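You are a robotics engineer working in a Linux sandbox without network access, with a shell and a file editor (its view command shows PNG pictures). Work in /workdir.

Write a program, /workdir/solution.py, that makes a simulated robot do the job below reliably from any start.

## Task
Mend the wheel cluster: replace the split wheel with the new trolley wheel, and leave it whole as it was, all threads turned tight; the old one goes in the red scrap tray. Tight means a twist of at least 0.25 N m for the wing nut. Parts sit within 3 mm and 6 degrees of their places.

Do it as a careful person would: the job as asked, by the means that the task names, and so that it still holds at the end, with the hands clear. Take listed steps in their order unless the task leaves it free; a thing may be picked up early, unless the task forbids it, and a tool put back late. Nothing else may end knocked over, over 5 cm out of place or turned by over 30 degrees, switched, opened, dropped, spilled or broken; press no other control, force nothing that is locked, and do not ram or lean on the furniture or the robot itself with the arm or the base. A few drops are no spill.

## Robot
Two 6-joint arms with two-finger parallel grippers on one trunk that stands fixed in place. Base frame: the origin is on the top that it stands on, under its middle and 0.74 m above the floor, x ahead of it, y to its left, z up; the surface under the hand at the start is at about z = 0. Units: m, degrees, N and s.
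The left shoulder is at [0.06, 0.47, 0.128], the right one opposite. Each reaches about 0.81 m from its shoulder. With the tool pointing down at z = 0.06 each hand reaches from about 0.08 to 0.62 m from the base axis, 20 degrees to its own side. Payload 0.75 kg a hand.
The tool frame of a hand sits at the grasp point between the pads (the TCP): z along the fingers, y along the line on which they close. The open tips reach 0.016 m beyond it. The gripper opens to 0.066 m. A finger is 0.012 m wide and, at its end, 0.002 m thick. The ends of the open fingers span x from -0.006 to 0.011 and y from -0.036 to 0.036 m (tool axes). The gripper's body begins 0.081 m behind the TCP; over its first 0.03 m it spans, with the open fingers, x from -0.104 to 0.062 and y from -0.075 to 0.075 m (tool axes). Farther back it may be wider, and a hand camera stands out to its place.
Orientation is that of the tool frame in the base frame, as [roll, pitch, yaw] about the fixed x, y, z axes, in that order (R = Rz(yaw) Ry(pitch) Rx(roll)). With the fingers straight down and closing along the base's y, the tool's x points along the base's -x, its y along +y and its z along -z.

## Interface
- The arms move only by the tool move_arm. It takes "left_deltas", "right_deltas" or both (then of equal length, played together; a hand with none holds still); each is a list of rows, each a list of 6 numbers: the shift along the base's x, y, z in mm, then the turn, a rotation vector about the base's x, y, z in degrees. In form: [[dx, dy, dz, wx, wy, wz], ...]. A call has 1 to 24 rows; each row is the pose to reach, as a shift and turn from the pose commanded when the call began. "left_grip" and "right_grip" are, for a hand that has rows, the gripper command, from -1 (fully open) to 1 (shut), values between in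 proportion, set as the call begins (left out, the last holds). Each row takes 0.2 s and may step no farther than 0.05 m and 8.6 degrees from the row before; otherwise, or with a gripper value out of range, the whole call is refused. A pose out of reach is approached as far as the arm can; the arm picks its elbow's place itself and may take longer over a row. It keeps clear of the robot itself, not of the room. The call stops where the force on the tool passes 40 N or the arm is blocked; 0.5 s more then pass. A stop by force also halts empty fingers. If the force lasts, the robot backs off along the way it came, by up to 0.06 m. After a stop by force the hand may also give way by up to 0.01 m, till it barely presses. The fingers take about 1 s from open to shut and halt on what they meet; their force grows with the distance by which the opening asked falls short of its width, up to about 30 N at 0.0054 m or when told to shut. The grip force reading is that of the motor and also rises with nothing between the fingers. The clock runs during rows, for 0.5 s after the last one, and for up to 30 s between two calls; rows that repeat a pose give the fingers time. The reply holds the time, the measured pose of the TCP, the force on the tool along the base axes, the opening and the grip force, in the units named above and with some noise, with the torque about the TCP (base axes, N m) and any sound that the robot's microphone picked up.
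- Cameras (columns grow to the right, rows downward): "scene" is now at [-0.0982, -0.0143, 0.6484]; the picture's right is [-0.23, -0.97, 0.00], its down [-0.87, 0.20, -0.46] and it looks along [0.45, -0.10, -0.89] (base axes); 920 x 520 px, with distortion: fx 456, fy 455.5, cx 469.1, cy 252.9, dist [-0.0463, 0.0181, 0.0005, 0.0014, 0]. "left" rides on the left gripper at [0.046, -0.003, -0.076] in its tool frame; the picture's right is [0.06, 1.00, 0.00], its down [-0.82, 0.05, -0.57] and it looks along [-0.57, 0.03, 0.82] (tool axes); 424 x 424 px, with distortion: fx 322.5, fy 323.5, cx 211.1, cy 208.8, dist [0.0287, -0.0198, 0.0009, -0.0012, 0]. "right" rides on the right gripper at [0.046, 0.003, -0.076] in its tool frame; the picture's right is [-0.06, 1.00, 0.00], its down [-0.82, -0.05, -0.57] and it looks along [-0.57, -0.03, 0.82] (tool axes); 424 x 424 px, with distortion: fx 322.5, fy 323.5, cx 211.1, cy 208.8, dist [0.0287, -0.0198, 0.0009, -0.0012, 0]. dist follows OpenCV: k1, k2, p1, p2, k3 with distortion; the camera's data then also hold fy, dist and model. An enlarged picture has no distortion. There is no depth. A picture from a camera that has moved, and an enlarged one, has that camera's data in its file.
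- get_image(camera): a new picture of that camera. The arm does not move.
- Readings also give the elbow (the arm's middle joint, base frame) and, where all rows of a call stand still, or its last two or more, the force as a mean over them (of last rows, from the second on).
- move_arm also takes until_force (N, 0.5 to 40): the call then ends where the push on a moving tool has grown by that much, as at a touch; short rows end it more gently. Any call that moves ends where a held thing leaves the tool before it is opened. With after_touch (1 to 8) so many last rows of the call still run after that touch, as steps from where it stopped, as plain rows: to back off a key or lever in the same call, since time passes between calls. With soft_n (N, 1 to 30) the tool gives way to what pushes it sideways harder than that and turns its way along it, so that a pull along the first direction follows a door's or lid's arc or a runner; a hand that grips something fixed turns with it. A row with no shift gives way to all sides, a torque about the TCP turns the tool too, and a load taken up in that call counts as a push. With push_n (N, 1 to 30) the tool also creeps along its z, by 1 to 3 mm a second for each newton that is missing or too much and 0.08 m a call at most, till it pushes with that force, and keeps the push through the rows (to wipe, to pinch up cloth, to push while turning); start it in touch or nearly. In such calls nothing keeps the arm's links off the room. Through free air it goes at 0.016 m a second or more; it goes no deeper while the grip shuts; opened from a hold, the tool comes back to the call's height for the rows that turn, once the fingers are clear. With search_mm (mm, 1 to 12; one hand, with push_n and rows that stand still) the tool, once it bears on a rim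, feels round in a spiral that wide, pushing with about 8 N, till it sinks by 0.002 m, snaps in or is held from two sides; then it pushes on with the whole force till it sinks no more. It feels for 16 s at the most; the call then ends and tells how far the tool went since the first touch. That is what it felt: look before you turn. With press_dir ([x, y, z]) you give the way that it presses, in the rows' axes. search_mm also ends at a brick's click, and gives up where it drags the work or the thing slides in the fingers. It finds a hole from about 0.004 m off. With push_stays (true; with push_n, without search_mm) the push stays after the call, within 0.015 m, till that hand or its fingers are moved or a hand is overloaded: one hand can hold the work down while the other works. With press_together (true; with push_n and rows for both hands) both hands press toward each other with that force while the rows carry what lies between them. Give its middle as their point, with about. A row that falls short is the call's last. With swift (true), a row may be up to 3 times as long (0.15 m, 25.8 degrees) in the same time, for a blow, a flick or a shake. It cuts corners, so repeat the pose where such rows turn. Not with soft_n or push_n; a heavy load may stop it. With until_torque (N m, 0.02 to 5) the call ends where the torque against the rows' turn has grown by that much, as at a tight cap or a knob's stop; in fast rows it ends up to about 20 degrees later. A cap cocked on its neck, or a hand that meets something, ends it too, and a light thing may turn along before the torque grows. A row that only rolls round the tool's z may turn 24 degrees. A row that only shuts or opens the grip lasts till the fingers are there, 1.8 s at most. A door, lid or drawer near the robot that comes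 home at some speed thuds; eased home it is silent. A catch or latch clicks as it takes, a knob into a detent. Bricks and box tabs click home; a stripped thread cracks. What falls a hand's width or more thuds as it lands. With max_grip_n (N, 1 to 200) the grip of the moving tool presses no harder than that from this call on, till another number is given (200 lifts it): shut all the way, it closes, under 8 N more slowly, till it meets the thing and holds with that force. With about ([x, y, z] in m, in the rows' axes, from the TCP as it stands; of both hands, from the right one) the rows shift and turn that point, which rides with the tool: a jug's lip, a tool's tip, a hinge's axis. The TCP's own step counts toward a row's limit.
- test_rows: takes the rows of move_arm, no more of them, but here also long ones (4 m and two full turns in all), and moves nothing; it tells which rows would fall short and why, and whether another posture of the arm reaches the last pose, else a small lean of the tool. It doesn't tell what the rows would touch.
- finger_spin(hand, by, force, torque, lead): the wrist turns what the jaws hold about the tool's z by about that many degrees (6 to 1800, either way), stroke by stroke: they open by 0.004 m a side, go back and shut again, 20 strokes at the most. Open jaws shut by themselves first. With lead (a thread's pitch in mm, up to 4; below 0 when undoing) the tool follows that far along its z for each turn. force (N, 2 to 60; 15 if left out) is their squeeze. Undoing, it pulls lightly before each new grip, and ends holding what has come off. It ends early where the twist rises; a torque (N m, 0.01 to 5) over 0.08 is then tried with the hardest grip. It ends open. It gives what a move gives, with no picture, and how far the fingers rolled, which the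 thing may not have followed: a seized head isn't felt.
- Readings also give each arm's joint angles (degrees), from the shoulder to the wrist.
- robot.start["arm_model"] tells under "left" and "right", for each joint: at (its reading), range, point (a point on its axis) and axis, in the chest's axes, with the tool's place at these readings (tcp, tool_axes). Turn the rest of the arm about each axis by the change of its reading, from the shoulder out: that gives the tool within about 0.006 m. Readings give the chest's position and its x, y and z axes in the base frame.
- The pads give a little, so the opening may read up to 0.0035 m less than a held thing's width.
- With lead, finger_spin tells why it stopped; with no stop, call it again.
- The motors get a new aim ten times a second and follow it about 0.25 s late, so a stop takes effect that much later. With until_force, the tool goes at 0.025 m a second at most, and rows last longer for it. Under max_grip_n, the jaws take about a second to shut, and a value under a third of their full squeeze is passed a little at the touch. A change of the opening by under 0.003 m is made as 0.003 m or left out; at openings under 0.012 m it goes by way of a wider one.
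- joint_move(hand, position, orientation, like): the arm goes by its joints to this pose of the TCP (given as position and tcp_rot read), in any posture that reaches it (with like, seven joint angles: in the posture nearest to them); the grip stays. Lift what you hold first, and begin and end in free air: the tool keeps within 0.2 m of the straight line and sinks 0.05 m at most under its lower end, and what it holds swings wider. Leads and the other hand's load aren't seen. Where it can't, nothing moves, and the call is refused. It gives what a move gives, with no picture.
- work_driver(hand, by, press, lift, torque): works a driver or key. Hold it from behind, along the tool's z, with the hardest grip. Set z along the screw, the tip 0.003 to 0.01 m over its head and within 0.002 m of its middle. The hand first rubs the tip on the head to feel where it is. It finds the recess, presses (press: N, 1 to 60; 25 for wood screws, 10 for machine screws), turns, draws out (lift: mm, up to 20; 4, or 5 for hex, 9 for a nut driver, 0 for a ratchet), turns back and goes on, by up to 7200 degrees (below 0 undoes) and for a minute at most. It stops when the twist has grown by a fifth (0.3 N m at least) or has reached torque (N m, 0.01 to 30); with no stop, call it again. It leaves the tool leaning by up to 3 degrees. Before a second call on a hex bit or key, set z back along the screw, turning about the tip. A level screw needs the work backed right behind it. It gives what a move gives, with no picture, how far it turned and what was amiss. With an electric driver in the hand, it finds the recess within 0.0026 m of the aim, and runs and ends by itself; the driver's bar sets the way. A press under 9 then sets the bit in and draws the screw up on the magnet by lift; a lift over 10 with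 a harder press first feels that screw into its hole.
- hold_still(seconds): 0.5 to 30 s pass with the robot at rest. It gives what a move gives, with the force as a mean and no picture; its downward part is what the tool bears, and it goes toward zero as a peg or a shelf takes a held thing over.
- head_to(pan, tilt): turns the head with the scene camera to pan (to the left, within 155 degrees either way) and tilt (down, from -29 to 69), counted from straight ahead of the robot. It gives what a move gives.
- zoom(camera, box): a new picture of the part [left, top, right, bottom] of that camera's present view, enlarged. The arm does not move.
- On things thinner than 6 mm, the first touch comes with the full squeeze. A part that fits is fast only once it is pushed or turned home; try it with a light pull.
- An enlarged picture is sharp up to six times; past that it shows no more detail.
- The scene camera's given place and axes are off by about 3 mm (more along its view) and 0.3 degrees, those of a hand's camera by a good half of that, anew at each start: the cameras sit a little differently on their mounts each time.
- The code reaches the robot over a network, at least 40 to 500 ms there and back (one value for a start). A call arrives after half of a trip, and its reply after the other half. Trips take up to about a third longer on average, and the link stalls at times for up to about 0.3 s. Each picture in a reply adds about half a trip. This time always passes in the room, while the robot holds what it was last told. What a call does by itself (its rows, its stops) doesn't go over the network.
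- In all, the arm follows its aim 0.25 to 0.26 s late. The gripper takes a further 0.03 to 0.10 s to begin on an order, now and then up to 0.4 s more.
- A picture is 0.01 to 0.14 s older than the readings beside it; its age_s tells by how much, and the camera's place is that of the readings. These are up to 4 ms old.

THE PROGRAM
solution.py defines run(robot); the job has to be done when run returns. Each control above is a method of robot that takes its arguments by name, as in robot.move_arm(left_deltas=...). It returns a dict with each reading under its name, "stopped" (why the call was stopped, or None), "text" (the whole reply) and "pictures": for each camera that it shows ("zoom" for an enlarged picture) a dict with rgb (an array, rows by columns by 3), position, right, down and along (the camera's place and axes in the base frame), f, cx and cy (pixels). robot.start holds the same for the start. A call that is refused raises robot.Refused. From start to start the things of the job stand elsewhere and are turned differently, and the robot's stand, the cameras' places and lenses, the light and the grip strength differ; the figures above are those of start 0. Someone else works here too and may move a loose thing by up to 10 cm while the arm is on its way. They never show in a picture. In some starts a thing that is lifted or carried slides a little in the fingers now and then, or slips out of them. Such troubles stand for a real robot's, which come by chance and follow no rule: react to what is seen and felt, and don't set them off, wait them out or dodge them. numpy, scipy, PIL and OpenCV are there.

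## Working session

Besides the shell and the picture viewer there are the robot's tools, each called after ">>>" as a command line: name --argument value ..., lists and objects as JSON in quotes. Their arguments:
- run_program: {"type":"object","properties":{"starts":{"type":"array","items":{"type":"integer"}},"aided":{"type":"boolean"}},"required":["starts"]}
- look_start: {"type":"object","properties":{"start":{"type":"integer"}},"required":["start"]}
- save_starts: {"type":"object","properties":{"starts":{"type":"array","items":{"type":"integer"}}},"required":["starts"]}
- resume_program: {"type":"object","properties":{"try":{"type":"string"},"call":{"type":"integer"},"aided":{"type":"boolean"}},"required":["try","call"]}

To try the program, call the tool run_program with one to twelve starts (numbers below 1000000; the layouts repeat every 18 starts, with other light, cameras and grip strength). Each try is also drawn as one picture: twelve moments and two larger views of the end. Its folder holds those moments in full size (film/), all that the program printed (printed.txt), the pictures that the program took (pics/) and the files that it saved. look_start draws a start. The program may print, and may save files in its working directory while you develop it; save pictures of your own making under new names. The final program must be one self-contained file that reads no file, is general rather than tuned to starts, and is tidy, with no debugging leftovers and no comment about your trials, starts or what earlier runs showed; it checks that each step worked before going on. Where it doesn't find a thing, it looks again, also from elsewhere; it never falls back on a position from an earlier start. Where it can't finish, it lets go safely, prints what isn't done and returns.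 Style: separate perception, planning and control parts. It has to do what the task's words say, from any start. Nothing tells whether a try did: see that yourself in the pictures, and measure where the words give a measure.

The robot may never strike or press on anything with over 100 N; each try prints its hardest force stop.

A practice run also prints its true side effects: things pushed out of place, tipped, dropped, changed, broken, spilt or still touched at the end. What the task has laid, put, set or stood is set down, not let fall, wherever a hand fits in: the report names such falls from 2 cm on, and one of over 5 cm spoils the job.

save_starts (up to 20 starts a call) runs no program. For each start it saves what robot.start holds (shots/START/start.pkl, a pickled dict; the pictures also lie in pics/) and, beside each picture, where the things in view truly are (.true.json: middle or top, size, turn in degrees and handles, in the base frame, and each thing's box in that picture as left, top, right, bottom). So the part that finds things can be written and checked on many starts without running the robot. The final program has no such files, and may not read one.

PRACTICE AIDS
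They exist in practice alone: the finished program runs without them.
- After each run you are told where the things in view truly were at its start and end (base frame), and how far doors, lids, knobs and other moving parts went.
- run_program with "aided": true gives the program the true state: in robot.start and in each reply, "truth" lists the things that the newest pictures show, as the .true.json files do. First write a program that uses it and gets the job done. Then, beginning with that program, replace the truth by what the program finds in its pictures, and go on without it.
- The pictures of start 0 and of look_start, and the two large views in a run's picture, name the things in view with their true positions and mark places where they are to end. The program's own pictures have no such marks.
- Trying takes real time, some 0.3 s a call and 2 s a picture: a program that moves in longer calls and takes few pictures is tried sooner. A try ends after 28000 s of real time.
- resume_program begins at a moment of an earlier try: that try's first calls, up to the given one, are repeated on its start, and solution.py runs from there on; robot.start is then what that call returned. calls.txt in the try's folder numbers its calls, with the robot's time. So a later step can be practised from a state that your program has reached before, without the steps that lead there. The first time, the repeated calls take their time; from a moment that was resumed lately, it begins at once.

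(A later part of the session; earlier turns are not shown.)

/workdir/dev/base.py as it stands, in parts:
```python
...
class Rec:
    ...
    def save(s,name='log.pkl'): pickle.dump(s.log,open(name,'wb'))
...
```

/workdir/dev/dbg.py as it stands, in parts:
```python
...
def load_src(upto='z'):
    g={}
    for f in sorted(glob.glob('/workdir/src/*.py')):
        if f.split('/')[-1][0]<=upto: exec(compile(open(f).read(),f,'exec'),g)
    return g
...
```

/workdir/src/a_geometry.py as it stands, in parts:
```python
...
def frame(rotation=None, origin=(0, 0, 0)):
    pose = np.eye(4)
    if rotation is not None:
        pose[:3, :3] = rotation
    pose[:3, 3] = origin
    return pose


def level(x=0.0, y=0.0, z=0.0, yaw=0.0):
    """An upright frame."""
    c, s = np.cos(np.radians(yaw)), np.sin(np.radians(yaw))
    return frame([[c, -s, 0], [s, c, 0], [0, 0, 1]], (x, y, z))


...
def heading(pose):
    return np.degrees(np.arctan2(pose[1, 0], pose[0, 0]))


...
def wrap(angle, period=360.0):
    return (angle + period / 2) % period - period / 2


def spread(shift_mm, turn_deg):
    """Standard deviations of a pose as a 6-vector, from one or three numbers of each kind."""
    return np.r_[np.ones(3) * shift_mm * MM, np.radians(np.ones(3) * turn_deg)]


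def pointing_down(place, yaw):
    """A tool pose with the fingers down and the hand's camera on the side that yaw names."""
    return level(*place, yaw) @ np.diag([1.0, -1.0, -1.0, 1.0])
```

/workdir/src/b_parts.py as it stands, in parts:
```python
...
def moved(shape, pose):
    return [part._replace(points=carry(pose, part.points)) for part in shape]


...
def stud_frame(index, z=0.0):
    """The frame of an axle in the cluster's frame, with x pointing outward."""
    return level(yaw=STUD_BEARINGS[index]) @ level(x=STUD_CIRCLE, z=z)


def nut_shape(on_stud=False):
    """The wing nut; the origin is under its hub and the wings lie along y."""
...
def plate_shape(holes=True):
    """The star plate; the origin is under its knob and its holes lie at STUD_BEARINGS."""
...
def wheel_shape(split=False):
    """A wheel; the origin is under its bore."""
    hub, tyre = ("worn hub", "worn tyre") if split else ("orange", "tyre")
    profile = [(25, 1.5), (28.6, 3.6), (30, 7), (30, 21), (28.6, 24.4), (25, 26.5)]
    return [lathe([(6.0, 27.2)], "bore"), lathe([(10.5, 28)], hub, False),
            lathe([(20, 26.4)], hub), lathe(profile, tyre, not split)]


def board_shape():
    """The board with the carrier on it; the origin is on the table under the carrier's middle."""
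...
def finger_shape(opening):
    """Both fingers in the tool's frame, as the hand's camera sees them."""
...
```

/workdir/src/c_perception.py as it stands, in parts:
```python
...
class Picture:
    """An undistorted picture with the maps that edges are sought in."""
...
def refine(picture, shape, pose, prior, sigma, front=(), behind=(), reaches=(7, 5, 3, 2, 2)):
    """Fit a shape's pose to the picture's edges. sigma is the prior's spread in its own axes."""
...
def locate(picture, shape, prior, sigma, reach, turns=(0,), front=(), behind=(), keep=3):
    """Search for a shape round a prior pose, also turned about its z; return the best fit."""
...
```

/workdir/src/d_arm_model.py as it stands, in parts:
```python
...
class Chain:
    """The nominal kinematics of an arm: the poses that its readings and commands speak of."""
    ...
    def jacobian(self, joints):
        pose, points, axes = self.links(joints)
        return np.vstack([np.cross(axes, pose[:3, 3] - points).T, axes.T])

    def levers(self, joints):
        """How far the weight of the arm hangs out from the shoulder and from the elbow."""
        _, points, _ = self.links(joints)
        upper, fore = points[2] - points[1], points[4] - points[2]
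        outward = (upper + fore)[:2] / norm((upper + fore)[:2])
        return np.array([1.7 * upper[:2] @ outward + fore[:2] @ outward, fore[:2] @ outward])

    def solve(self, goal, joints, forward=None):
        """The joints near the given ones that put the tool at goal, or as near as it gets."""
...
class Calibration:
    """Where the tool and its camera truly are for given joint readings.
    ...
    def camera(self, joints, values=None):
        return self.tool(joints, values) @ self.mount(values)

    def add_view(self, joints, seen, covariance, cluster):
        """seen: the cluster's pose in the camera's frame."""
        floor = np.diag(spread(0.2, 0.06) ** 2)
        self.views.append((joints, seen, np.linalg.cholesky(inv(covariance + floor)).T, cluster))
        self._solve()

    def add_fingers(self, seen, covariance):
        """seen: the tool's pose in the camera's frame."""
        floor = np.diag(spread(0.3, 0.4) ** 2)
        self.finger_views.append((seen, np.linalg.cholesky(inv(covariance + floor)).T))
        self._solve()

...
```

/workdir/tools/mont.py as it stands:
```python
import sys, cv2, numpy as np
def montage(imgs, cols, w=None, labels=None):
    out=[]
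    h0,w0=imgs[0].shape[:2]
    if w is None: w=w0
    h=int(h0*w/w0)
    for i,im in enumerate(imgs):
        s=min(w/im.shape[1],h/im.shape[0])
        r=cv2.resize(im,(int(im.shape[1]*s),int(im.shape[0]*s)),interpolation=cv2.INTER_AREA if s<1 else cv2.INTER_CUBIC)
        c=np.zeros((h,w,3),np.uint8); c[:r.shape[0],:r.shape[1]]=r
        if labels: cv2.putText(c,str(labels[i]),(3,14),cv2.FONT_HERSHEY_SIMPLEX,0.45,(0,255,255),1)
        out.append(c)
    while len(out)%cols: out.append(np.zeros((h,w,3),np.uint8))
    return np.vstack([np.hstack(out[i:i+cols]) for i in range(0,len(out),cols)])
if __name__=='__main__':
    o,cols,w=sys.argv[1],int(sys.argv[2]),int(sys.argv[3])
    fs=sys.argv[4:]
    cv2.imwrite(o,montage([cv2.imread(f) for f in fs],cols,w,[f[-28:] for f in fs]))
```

View /workdir/view/a.png

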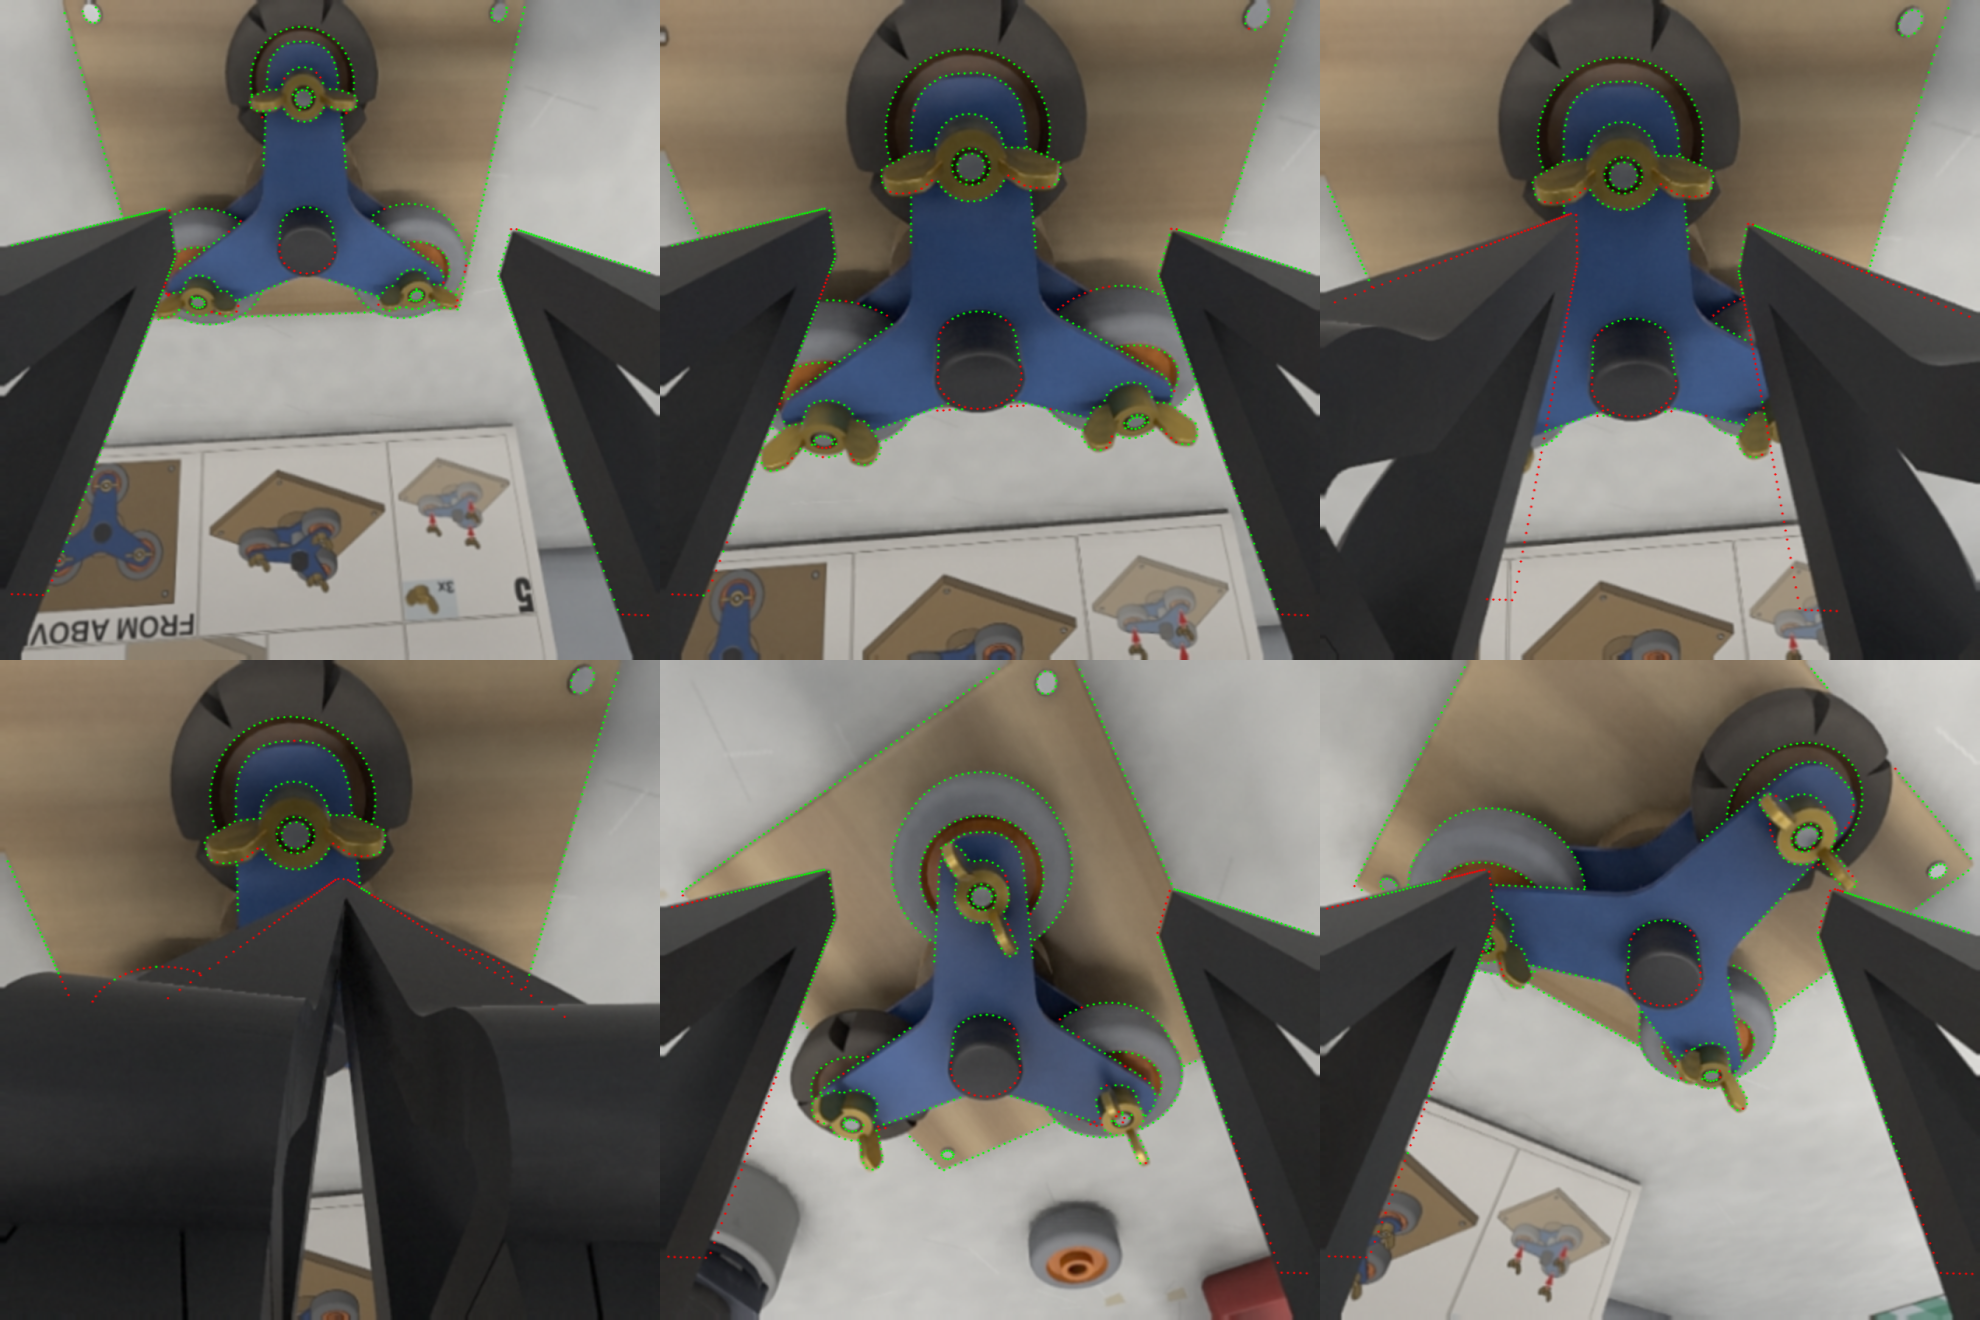

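```bash
cd /workdir; cat > src/f_control.py <<'E'


# ========================================================================= control

class Link:
    """The robot's controls, with the latest readings kept at hand."""

    def __init__(self, robot):
        self.robot, self.readings = robot, robot.start

    def call(self, control, **arguments):
        reply = getattr(self.robot, control)(**arguments)
        if "left_position" in reply:
            self.readings = reply
        return reply

    def picture(self, camera, box=None):
        if box is None:
            return Picture(self.call("get_image", camera=camera)["pictures"][camera])
        return Picture(self.call("zoom", camera=camera, box=[int(v) for v in box])["pictures"]["zoom"])


class Arm:
    """Moves one hand to true poses, leading each joint by its sag and its friction."""

    STIFFNESS = np.array([2.2, 1.45, 2.9, 0.4, 1.9, 0.2])      # N m per degree
    SAG = np.array([2.7, 0.58])                                # degrees per metre of lever

    def __init__(self, link, hand):
        self.link, self.hand = link, hand
        start = link.robot.start
        self.chain = Chain(start, hand)
        mount = inv(self.read_pose) @ Picture(start["pictures"][hand]).pose
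        self.calibration = Calibration(self.chain, mount)
        self.aim = self.read_pose
        self.bias = np.zeros(6)
        self.friction = np.array([0.14, 1.12, 0.45, 0.1, 0.11, 0.2])

    # ---- state

    def reading(self, name):
        return np.array(self.link.readings[f"{self.hand}_{name}"])

    @property
    def read_pose(self):
        rotation = Rotation.from_euler("xyz", self.reading("tcp_rot"), degrees=True)
        return frame(rotation.as_matrix(), self.reading("position"))

    @property
    def joints(self):
        return self.chain.solve(self.read_pose, self.reading("joint angles")[self.chain.used])

    @property
    def tool(self):
        return self.calibration.tool(self.joints)

    @property
    def opening(self):
        return float(self.reading("opening"))

    def look(self):
        """A picture from the hand's camera, placed by the calibration."""
        picture = self.link.picture(self.hand)
        picture.pose = self.calibration.camera(self.joints)
        return picture

    def fingers(self):
        return moved(finger_shape(self.opening), self.tool)

    def joints_for(self, goal, near=None):
        joints = self.chain.solve(goal, self.joints if near is None else near, self.calibration.tool)
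        joints[5] = wrap(joints[5])
        return joints

    # ---- commands

    def holding_aim(self, joints):
        """The joint command under which the arm rests at these joints."""
        sag = np.zeros(6)
        sag[1:3] = self.SAG * self.chain.levers(joints)
        return joints - sag + self.bias

    def anchor(self):
        """Give an absolute command, so that the commanded pose is known. In free air only."""
        aim = self.chain.pose(self.holding_aim(self.joints))
        angles = Rotation.from_matrix(aim[:3, :3]).as_euler("xyz", degrees=True)
        self.link.call("joint_move", hand=self.hand, position=aim[:3, 3].tolist(),
                       orientation=angles.tolist(), like=self.reading("joint angles").tolist())
        self.aim = aim

    def play(self, aims, opening=None, **options):
        """Send commanded poses as rows. Returns why the arm was stopped, or None."""
        if opening is not None:
            options[f"{self.hand}_grip"] = float(np.clip(1 - 2 * opening / FULL_OPENING, -1, 1))
        while aims:
            batch = []
            for aim in aims:
                turned = np.degrees(norm(gap(aim, self.aim)[3:]))
                if len(batch) == 24 or (batch and turned > 175):
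                    break
                batch.append(aim)
            rows = [(gap(aim, self.aim) * np.repeat([1 / MM, 180 / np.pi], 3)).tolist() for aim in batch]
            reply = self.link.call("move_arm", **{f"{self.hand}_deltas": rows}, **options)
            if reply["stopped"]:
                self.aim = self.chain.pose(self.holding_aim(self.joints))
                return reply["stopped"]
            self.aim, aims = batch[-1], aims[len(batch):]
        return None

    def path(self, goal, pace):
        """Joints along the straight line to goal."""
        start, end = self.joints, self.joints_for(goal)
        origin = self.tool[:3, 3]
        count = int(np.ceil(max(norm(goal[:3, 3] - origin) / pace, abs(end - start)[5] / 7,
                                np.degrees(norm(gap(goal, self.tool)[3:])) / 7,
                                abs((end - start)[5] - self.spin_sign * (end - start)[0]) / 7, 1e-3)))
        path = []
        for share in np.arange(1, count + 1) / count:
            joints = start + share * (end - start)
            pose = frame(self.calibration.tool(joints)[:3, :3], origin + share * (goal[:3, 3] - origin))
            path.append(self.chain.solve(pose, joints, self.calibration.tool))
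        return path

    @property
    def spin_sign(self):
        return -np.sign(self.chain.axes[0, 2] * self.chain.axes[5, 2])

    def move(self, goal, pace=0.03, opening=None, press=0.0, free=True, **options):
        """Go straight to goal, pace metres a row, and at the end press down with press newtons."""
        path, before, lead, aims = self.path(goal, pace), self.joints, np.zeros(6), []
        for joints in path:
            lead = np.clip(lead + (joints - before) / 0.05, -1, 1)
            aims.append(self.holding_aim(joints) + lead * self.friction)
            before = joints
        push = self.chain.jacobian(before)[2] * -press / self.STIFFNESS
        aims += [aims[-1] + push] * 2 + [self.holding_aim(before) + push]
        stopped = self.play([self.chain.pose(aim) for aim in aims], opening, **options)
        if free and not stopped:
            error = np.clip(self.joints - before, -0.6, 0.6) * (np.abs(lead) == 1)
            self.bias -= 0.5 * error
            self.friction = np.maximum(self.friction - 0.15 * lead * error, 0.05)
        return stopped

    def settle(self, goal, within=0.5 * MM, tries=6, **options):
        """Move, and correct until the tool is that near. Returns the distance left."""
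        for _ in range(tries):
            self.move(goal, **options)
            error = gap(goal, self.tool)[:3] * [1, 1, 0.6]
            if norm(error) < within:
                break
        return norm(error)

    def grip(self, opening, force=200):
        self.play([self.aim], opening, max_grip_n=force)
        return self.opening
E
cat > dev/exp.py <<'E'
import sys; sys.path.insert(0,'/workdir/dev')
from dbg import *
from base import Rec
globals().update({k:v for k,v in load_src('f').items() if not k.startswith('__')})
def full_shape(nuts=(0,1,2),plate=True,wheels=(0,1,2),split=True):
    shape=[]
    for i in nuts: shape+=moved(nut_shape(True),level(*stud_frame(i,NUT_SEAT)[:3,3]))
    if plate: shape+=moved(plate_shape(False),level(z=PLATE_SEAT))
    for i in wheels: shape+=moved(wheel_shape(i==0 and split),stud_frame(i,WHEEL_SEAT))
    return shape+board_shape()
def see(arm,C,shape,first=False):
    pic=arm.look()
    if first:
        f=locate(pic,finger_shape(.066),arm.tool,spread(2,.3),.006); arm.calibration.add_fingers(inv(pic.pose)@f.pose,f.covariance); pic.pose=arm.calibration.camera(arm.joints)
        f=locate(pic,shape,C,spread(20,5),.045,(-6,0,6),arm.fingers())
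    else: f=refine(pic,shape,C,C,spread(3,1),arm.fingers())
    e=gap(f.pose,C); arm.calibration.add_view(arm.joints,inv(pic.pose)@f.pose,f.covariance,C)
    print('see %.2f %d'%(f.support,f.count),e[:3]*1000,np.degrees(e[3:]))
    pic.pose=arm.calibration.camera(arm.joints)
    return pic
def calib(arm,C,shape,yaws=(180,120,60)):
    for i,y in enumerate(yaws):
        p=C[:3,3]+level(yaw=y)[:3,0]*.06+[0,0,.16 if i==0 else .13]
        arm.settle(pointing_down(p,y),within=.003,tries=2); see(arm,C,shape,i==0)
def show(arm,tag,o=None):
    t=arm.tool; o=o or arm.link.readings; h=arm.hand
    print(tag,'t',o['time'],'tcp',t[:3,3]*1000,'yaw %.1f lean %.2f'%(heading(t),np.degrees(np.arccos(-t[2,2]))),'open %.1f'%(arm.opening*1000),'gf',o[h+'_gripper_force'],'F',o[h+'_contact_force'],'M',o[h+'_moment'],'j6 %.1f'%arm.joints[5],o['stopped'],[(k,v) for k,v in o.items() if not k.startswith(('left','right','chest','head')) and k not in('text','pictures','truth','time','stopped')])
def tr(o,name): return [(t['centre'],t['yaw'],t['tilt']) for t in o.get('truth',[]) if t['name']==name]
E
cat > solution.py <<'E'
import sys; sys.path.insert(0,'/workdir/dev')
from exp import *
def run(robot):
    rb=Rec(robot); link=Link(rb); L,R=Arm(link,'left'),Arm(link,'right')
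    try:
        L.anchor(); R.anchor(); R.move(pointing_down([.2,-.33,.25],180))
        C=level(.24,.065); sh=full_shape(); calib(L,C,sh,(180,90,240))
        p=(C@stud_frame(0))[:3,3]
        print(L.settle(pointing_down(p+[0,0,.11],180),opening=.05)); see(L,C,sh)
        print(L.settle(pointing_down(p+[0,0,.0655+.0165+.003],180),pace=.008)); see(L,C,sh); show(L,'down')
        L.grip(0); show(L,'grip'); L.look(); link.picture('scene',[330,200,490,330])
        for i in range(6):
            o=link.call('finger_spin',hand='left',by=-360,lead=-1,force=30,torque=1.0); show(L,'spin'); print([l for l in o['text'].split('\n') if not l.startswith(('left','right','chest','head'))])
            o=link.call('get_image',camera='left'); print(tr(o,'wing nut'))
    finally: rb.save()
E
```

```text
(no output)
```

>>> run_program --starts '[6]' --aided true

```text
start 6: the program ran to its end; ended at 327 s after 33 calls; force stops 0; side effects: stair nut is still touched; picture: runs/006_start6/film.png
truly, at the start (base frame, m): trolley wheel middle [0.27, 0.013, 0.047], turned -90.0 degrees; trolley wheel middle [0.27, 0.117, 0.047], turned -90.0 degrees; trolley wheel middle [0.185, -0.141, 0.014], turned 123.0 degrees; star plate middle [0.225, 0.065, 0.073], turned -90.0 degrees; wing nut middle [0.27, 0.013, 0.075], turned -90.0 degrees; wing nut middle [0.27, 0.117, 0.075], turned -90.0 degrees; wing nut middle [0.18, 0.065, 0.075], turned -90.0 degrees; split wheel middle [0.18, 0.065, 0.047], turned -90.0 degrees; red scrap tray top [0.304, -0.303, 0.004], turned -90.0 degrees; scrap tray middle [0.304, -0.303, 0.015], turned -90.0 degrees; wheel cluster leaflet middle [0.561, 0.029, 0.133], turned -89.0 degrees
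truly, at the end (base frame, m): trolley wheel middle [0.27, 0.013, 0.047], turned -90.0 degrees; trolley wheel middle [0.27, 0.117, 0.047], turned -90.0 degrees; trolley wheel middle [0.185, -0.141, 0.014], turned 123.0 degrees; star plate middle [0.225, 0.065, 0.073], turned -90.0 degrees; wing nut middle [0.27, 0.013, 0.075], turned -90.0 degrees; wing nut middle [0.27, 0.117, 0.075], turned -90.0 degrees; wing nut middle [0.18, 0.065, 0.076], turned -69.0 degrees; split wheel middle [0.18, 0.065, 0.047], turned -76.0 degrees; red scrap tray top [0.304, -0.303, 0.004], turned -90.0 degrees; scrap tray middle [0.304, -0.303, 0.015], turned -90.0 degrees; wheel cluster leaflet middle [0.561, 0.029, 0.133], turned -89.0 degrees
f 0.1 F [1.8, -3.0, 0.3] M [0.21, 0.04, 0.01] j6 75.2 None []
grip t 30.6 tcp [180.41  64.76  84.55] yaw 179.9 lean 0.08 open 35.7 gf 32.6 F [-0.5, 1.1, -0.7] M [-0.27, -0.1, 0.0] j6 75.3 None []
spin t 90.8 tcp [181.23  58.59  82.66] yaw -79.3 lean 1.18 open 13.0 gf 33.2 F [1.7, -5.1, 6.0] M [0.23, -0.08, 0.02] j6 175.3 the grip shut on nothing [('fingers rolled', -260.0), ('strokes', 2)]
['time: 90.8', 'fingers rolled: -260.0', 'strokes: 2', 'stopped: the grip shut on nothing']
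[([0.27, 0.013, 0.075], -90.0, 0), ([0.27, 0.117, 0.075], -90.0, 0), ([0.18, 0.065, 0.076], 119.0, 0)]
spin t 162.5 tcp [180.96  58.87  82.65] yaw -79.2 lean 1.53 open 65.9 gf 0.0 F [-0.1, -3.3, 6.9] M [0.25, -0.17, -0.12] j6 175.1 None [('fingers rolled', -91.0), ('strokes', 3)]
['time: 162.5', 'fingers rolled: -91.0', 'strokes: 3']
[([0.27, 0.013, 0.075], -90.0, 0), ([0.27, 0.117, 0.075], -90.0, 0), ([0.18, 0.065, 0.076], -98.0, 0)]
spin t 236.6 tcp [182.76  51.91  82.33] yaw -78.9 lean 1.79 open 2.1 gf 33.2 F [0.1, -0.6, 1.1] M [-0.3, -0.24, 0.01] j6 175.2 the grip shut on nothing [('fingers rolled', -2.0), ('strokes', 2)]
['time: 236.6', 'fingers rolled: -2.0', 'strokes: 2', 'stopped: the grip shut on nothing']
[([0.27, 0.013, 0.075], -90.0, 0), ([0.27, 0.117, 0.075], -90.0, 0), ([0.18, 0.065, 0.076], -79.0, 0)]
spin t 304.9 tcp [183.38  44.93  80.51] yaw -78.9 lean 1.96 open 0.6 gf 33.4 F [1.4, -5.5, 3.8] M [0.23, 0.02, -0.06] j6 175.4 the grip shut on nothing [('fingers rolled', -1.0), ('strokes', 1)]
['time: 304.9', 'fingers rolled: -1.0', 'strokes: 1', 'stopped: the grip shut on nothing']
[([0.27, 0.013, 0.075], -90.0, 0), ([0.27, 0.117, 0.075], -90.0, 0), ([0.18, 0.065, 0.076], -81.0, 0)]
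spin t 325.2 tcp [179.87  39.72  79.33] yaw -117.8 lean 3.07 open 0.0 gf 25.8 F [0.1, -1.4, 0.4] M [0.17, 0.03, -0.02] j6 136.0 the grip shut on nothing [('fingers rolled', 0.0), ('strokes', 0)]
['time: 325.2', 'fingers rolled: 0.0', 'strokes: 0', 'stopped: the grip shut on nothing']
[([0.27, 0.013, 0.075], -90.0, 0), ([0.27, 0.117, 0.075], -90.0, 0), ([0.18, 0.065, 0.076], -69.0, 0)]
spin t 327.4 tcp [179.87  39.82  79.13] yaw -117.8 lean 3.07 open 0.0 gf 26.1 F [0.7, -1.3, 1.5] M [0.18, 0.03, -0.05] j6 136.0 the jaws are shut, and hold nothing [('fingers rolled', 0.0), ('strokes', 0)]
['time: 327.4', 'fingers rolled: 0.0', 'strokes: 0', 'stopped: the jaws are shut, and hold nothing']
[([0.27, 0.013, 0.075], -90.0, 0), ([0.27, 0.117, 0.075], -90.0, 0), ([0.18, 0.065, 0.076], -69.0, 0)]
```

```bash
cd /workdir && ls -la . src dev tools runs && cat src/a_geometry.py src/b_parts.py
```

```text
.:
total 44
drwxr-xr-x 10 agent agent 4096 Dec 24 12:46 .
drwxr-xr-x 22 root  root  4096 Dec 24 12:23 ..
drwxr-xr-x  3 agent agent 4096 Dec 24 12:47 dev
drwxr-xr-x  2 agent agent 4096 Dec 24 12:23 pics
drwxr-xr-x  7 agent agent 4096 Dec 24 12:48 runs
drwxr-xr-x 20 agent agent 4096 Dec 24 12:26 shots
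-rw-r--r--  1 agent agent  939 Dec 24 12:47 solution.py
drwxr-xr-x  2 agent agent 4096 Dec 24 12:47 src
drwxr-xr-x  3 agent agent 4096 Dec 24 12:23 start0
drwxr-xr-x  3 agent agent 4096 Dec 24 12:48 tools
drwxr-xr-x  2 agent agent 4096 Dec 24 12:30 view

dev:
total 80
drwxr-xr-x  3 agent agent 4096 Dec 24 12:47 .
drwxr-xr-x 10 agent agent 4096 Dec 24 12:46 ..
drwxr-xr-x  2 agent agent 4096 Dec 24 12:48 __pycache__
-rw-r--r--  1 agent agent 1296 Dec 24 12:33 an1.py
-rw-r--r--  1 agent agent 1081 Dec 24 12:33 an2.py
-rw-r--r--  1 agent agent  884 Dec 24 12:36 an3.py
-rw-r--r--  1 agent agent 4169 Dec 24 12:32 ba1.py
-rw-r--r--  1 agent agent 1443 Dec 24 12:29 base.py
-rw-r--r--  1 agent agent 8690 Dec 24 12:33 cal003.pkl
-rw-r--r--  1 agent agent  511 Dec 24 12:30 cam.py
-rw-r--r--  1 agent agent 1222 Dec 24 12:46 dbg.py
-rw-r--r--  1 agent agent 3473 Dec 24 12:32 ef.py
-rw-r--r--  1 agent agent 1925 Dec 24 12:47 exp.py
-rw-r--r--  1 agent agent 2472 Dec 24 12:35 fing.py
-rw-r--r--  1 agent agent 1261 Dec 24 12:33 kin.py
-rw-r--r--  1 agent agent 1288 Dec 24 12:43 rect.py
-rw-r--r--  1 agent agent 1653 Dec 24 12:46 t1.py

runs:
total 28
drwxr-xr-x  7 agent agent 4096 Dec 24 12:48 .
drwxr-xr-x 10 agent agent 4096 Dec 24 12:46 ..
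drwxr-xr-x  4 agent agent 4096 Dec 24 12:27 002_start0
drwxr-xr-x  4 agent agent 4096 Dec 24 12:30 003_start6
drwxr-xr-x  4 agent agent 4096 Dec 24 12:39 004_start6
drwxr-xr-x  4 agent agent 4096 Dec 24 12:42 005_start6
drwxr-xr-x  4 agent agent 4096 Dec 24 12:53 006_start6

src:
total 48
drwxr-xr-x  2 agent agent 4096 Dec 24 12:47 .
drwxr-xr-x 10 agent agent 4096 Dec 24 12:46 ..
-rw-r--r--  1 agent agent 3063 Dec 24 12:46 a_geometry.py
-rw-r--r--  1 agent agent 4574 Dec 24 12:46 b_parts.py
-rw-r--r--  1 agent agent 9872 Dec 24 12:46 c_perception.py
-rw-r--r--  1 agent agent 4997 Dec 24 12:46 d_arm_model.py
-rw-r--r--  1 agent agent 6538 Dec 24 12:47 f_control.py

tools:
total 16
drwxr-xr-x  3 agent agent 4096 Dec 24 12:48 .
drwxr-xr-x 10 agent agent 4096 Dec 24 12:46 ..
drwxr-xr-x  2 agent agent 4096 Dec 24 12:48 __pycache__
-rw-r--r--  1 agent agent  877 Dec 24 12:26 mont.py
"""Mend the wheel cluster: exchange the split wheel for the new one.

The wing nuts and the star plate are taken off and laid on the table, the split wheel goes to
the scrap tray, the new wheel goes on its axle, and plate and nuts are put back and tightened.

Parts of this file:
  geometry     rigid frames
  part models  the shapes of the parts, as stacks of convex solids
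  perception   fits those shapes to the edges in a picture; finds things on the table
  arm model    kinematics, and the calibration of true against read poses
  planning     which arm, which heading of the hand, where to lay things down
  control      friction-compensated motion of one arm
  the job      the steps, each with its check

Lengths are in metres and angles in degrees, unless a name says otherwise.
"""
import itertools
from collections import namedtuple

import cv2
import numpy as np
from scipy.optimize import least_squares
from scipy.spatial.transform import Rotation

MM = 1e-3
inv = np.linalg.inv
norm = np.linalg.norm


class Trouble(Exception):
    """A step could not be done."""


# ======================================================================== geometry

def frame(rotation=None, origin=(0, 0, 0)):
    pose = np.eye(4)
    if rotation is not None:
        pose[:3, :3] = rotation
    pose[:3, 3] = origin
    return pose


def level(x=0.0, y=0.0, z=0.0, yaw=0.0):
    """An upright frame."""
    c, s = np.cos(np.radians(yaw)), np.sin(np.radians(yaw))
    return frame([[c, -s, 0], [s, c, 0], [0, 0, 1]], (x, y, z))


def rotation_by(vector):
    """The rotation matrix of a rotation vector in radians."""
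    return cv2.Rodrigues(np.asarray(vector, float))[0]


def nudge(step):
    """The frame of a 6-vector: a shift and a rotation vector in radians."""
    return frame(rotation_by(step[3:]), step[:3])


def gap(goal, pose):
    """The shift and the rotation vector (radians) from pose to goal, in their parent's axes."""
    turn = Rotation.from_matrix(goal[:3, :3] @ pose[:3, :3].T).as_rotvec()
    return np.r_[goal[:3, 3] - pose[:3, 3], turn]


def carry(pose, points):
    return np.asarray(points) @ pose[:3, :3].T + pose[:3, 3]


def raised(pose, height):
    return level(z=height) @ pose


def heading(pose):
    return np.degrees(np.arctan2(pose[1, 0], pose[0, 0]))


def bearing(vector):
    return np.degrees(np.arctan2(vector[1], vector[0]))


def lean(pose):
    """The angle between a frame's z and the vertical."""
    return np.degrees(np.arccos(np.clip(pose[2, 2], -1, 1)))


def upright(pose):
    return level(*pose[:3, 3], heading(pose))


def wrap(angle, period=360.0):
    return (angle + period / 2) % period - period / 2


def spread(shift_mm, turn_deg):
    """Standard deviations of a pose as a 6-vector, from one or three numbers of each kind."""
    return np.r_[np.ones(3) * shift_mm * MM, np.radians(np.ones(3) * turn_deg)]


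def pointing_down(place, yaw):
    """A tool pose with the fingers down and the hand's camera on the side that yaw names."""
    return level(*place, yaw) @ np.diag([1.0, -1.0, -1.0, 1.0])


# ===================================================================== part models
# A shape is a list of convex solids, those that hide others first. A solid's tone is how it
# should look (warmth, lightness); only solids marked as traced have edges that are fitted.

Solid = namedtuple("Solid", "points tone traced")

TONES = {
    "table": (0.0, 0.0), "wood": (0.20, -0.08), "blue": (-0.32, -0.16), "brass": (0.36, -0.12),
    "steel": (0.0, -0.02), "tyre": (-0.04, -0.10), "orange": (0.48, -0.12),
    "worn tyre": (0.02, -0.26), "worn hub": (0.22, -0.26), "black": (0.0, -0.36),
    "bore": (0.22, -0.40), "red": (0.36, -0.18),
}

STUD_CIRCLE = 0.060
STUD_BEARINGS = (180.0, 60.0, -60.0)
STUD_TOP = 0.076
BOARD_HALF = np.array([0.090, 0.100])
WHEEL_SEAT, WHEEL_RADIUS, WHEEL_HEIGHT = 0.033, 0.030, 0.028
PLATE_SEAT, PLATE_RADIUS, KNOB_WIDTH = 0.062, 0.076, 0.024
NUT_SEAT, NUT_SPAN, NUT_HUB = 0.065, 0.038, 0.016
TRAY_HALF, TRAY_FLOOR, TRAY_RIM = 0.065, 0.004, 0.030
FINGER_REACH, FULL_OPENING = 0.0165, 0.066


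def solid(points_mm, tone, traced=True):
    return Solid(np.asarray(points_mm, float) * MM, np.array(TONES[tone]), traced)


def lathe(profile_mm, tone, traced=True, at=(0, 0)):
    """A solid of revolution from (radius, height) pairs."""
    angles = np.linspace(0, 2 * np.pi, 48, endpoint=False)
    return solid([(at[0] + r * np.cos(a), at[1] + r * np.sin(a), z)
                  for r, z in profile_mm for a in angles], tone, traced)


def moved(shape, pose):
    return [part._replace(points=carry(pose, part.points)) for part in shape]


def backdrop(shape):
    """The shape as something that only hides or lies behind what is fitted."""
    return [part._replace(traced=False) for part in shape]


def stud_frame(index, z=0.0):
    """The frame of an axle in the cluster's frame, with x pointing outward."""
    return level(yaw=STUD_BEARINGS[index]) @ level(x=STUD_CIRCLE, z=z)


def nut_shape(on_stud=False):
    """The wing nut; the origin is under its hub and the wings lie along y."""
    wing = [(7, 3.5), (13.2, 4.5), (18.8, 13.5), (19, 15), (17.6, 18.4), (15.6, 19.9), (13.4, 20),
            (11, 18.6), (7, 11)]
    shape = [solid([(x, side * r, z) for r, z in wing for x in (-1.4, 1.4)], "brass")
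             for side in (1, -1)]
    if on_stud:
        shape.append(lathe([(3, 11.1)], "steel"))
    return shape + [lathe([(4.1, 11)], "bore"), lathe([(8, 0), (8, 11)], "brass")]


def plate_shape(holes=True):
    """The star plate; the origin is under its knob and its holes lie at STUD_BEARINGS."""
    edge = [(8, 19.8), (66, 12.9), (70, 11.6), (73, 9.2), (75, 5.8), (75.7, 2.5)]
    arm = solid([(x, side * y, z) for x, y in edge for side in (1, -1) for z in (0, 3)], "blue")
    shape = [lathe([(12, 3), (12, 19), (10.5, 21)], "black")]
    for index in range(3 if holes else 0):
        shape += moved([lathe([(3.6, 3)], "black", False)], stud_frame(index))
    shape.append(lathe([(26, 0), (26, 3)], "blue", False))
    for angle in STUD_BEARINGS:
        shape += moved([arm], level(yaw=angle))
    return shape


def wheel_shape(split=False):
    """A wheel; the origin is under its bore."""
    hub, tyre = ("worn hub", "worn tyre") if split else ("orange", "tyre")
    profile = [(25, 1.5), (28.6, 3.6), (30, 7), (30, 21), (28.6, 24.4), (25, 26.5)]
    return [lathe([(6.0, 27.2)], "bore"), lathe([(10.5, 28)], hub, False),
            lathe([(20, 26.4)], hub), lathe(profile, tyre, not split)]


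def board_shape():
    """The board with the carrier on it; the origin is on the table under the carrier's middle."""
    x, y = BOARD_HALF / MM
    ticks = np.linspace(-1, 1, 9)
    rim = [(x * s, y * t) for s in (1, -1) for t in ticks] + [(x * t, y * s) for s in (1, -1) for t in ticks]
    carrier = backdrop(moved(plate_shape(holes=False)[1:], level(z=0.029)))
    screws = [lathe([(3.4, 14.8)], "steel", at=(78 * s, 88 * t)) for s in (1, -1) for t in (1, -1)]
    return carrier + screws + [solid([(a, b, z) for a, b in rim for z in (1, 12)], "wood")]


def finger_shape(opening):
    """Both fingers in the tool's frame, as the hand's camera sees them."""
    half, tip = opening / 2 / MM, FINGER_REACH / MM
    shape = []
    for side in (1, -1):
        blade = [(x, side * (half + out), tip - back) for back in (0, 62)
                 for x in (8.8 + 0.25 * back, -1.4 - 0.169 * back) for out in (0, 1 + 0.24 * back)]
        knuckle = [(x, side * (half + out), z) for x in (-12, 28) for out in (1, 40) for z in (-50, -62)]
        shape += [solid(knuckle, "black", False), solid(blade, "black")]
    return shape
```

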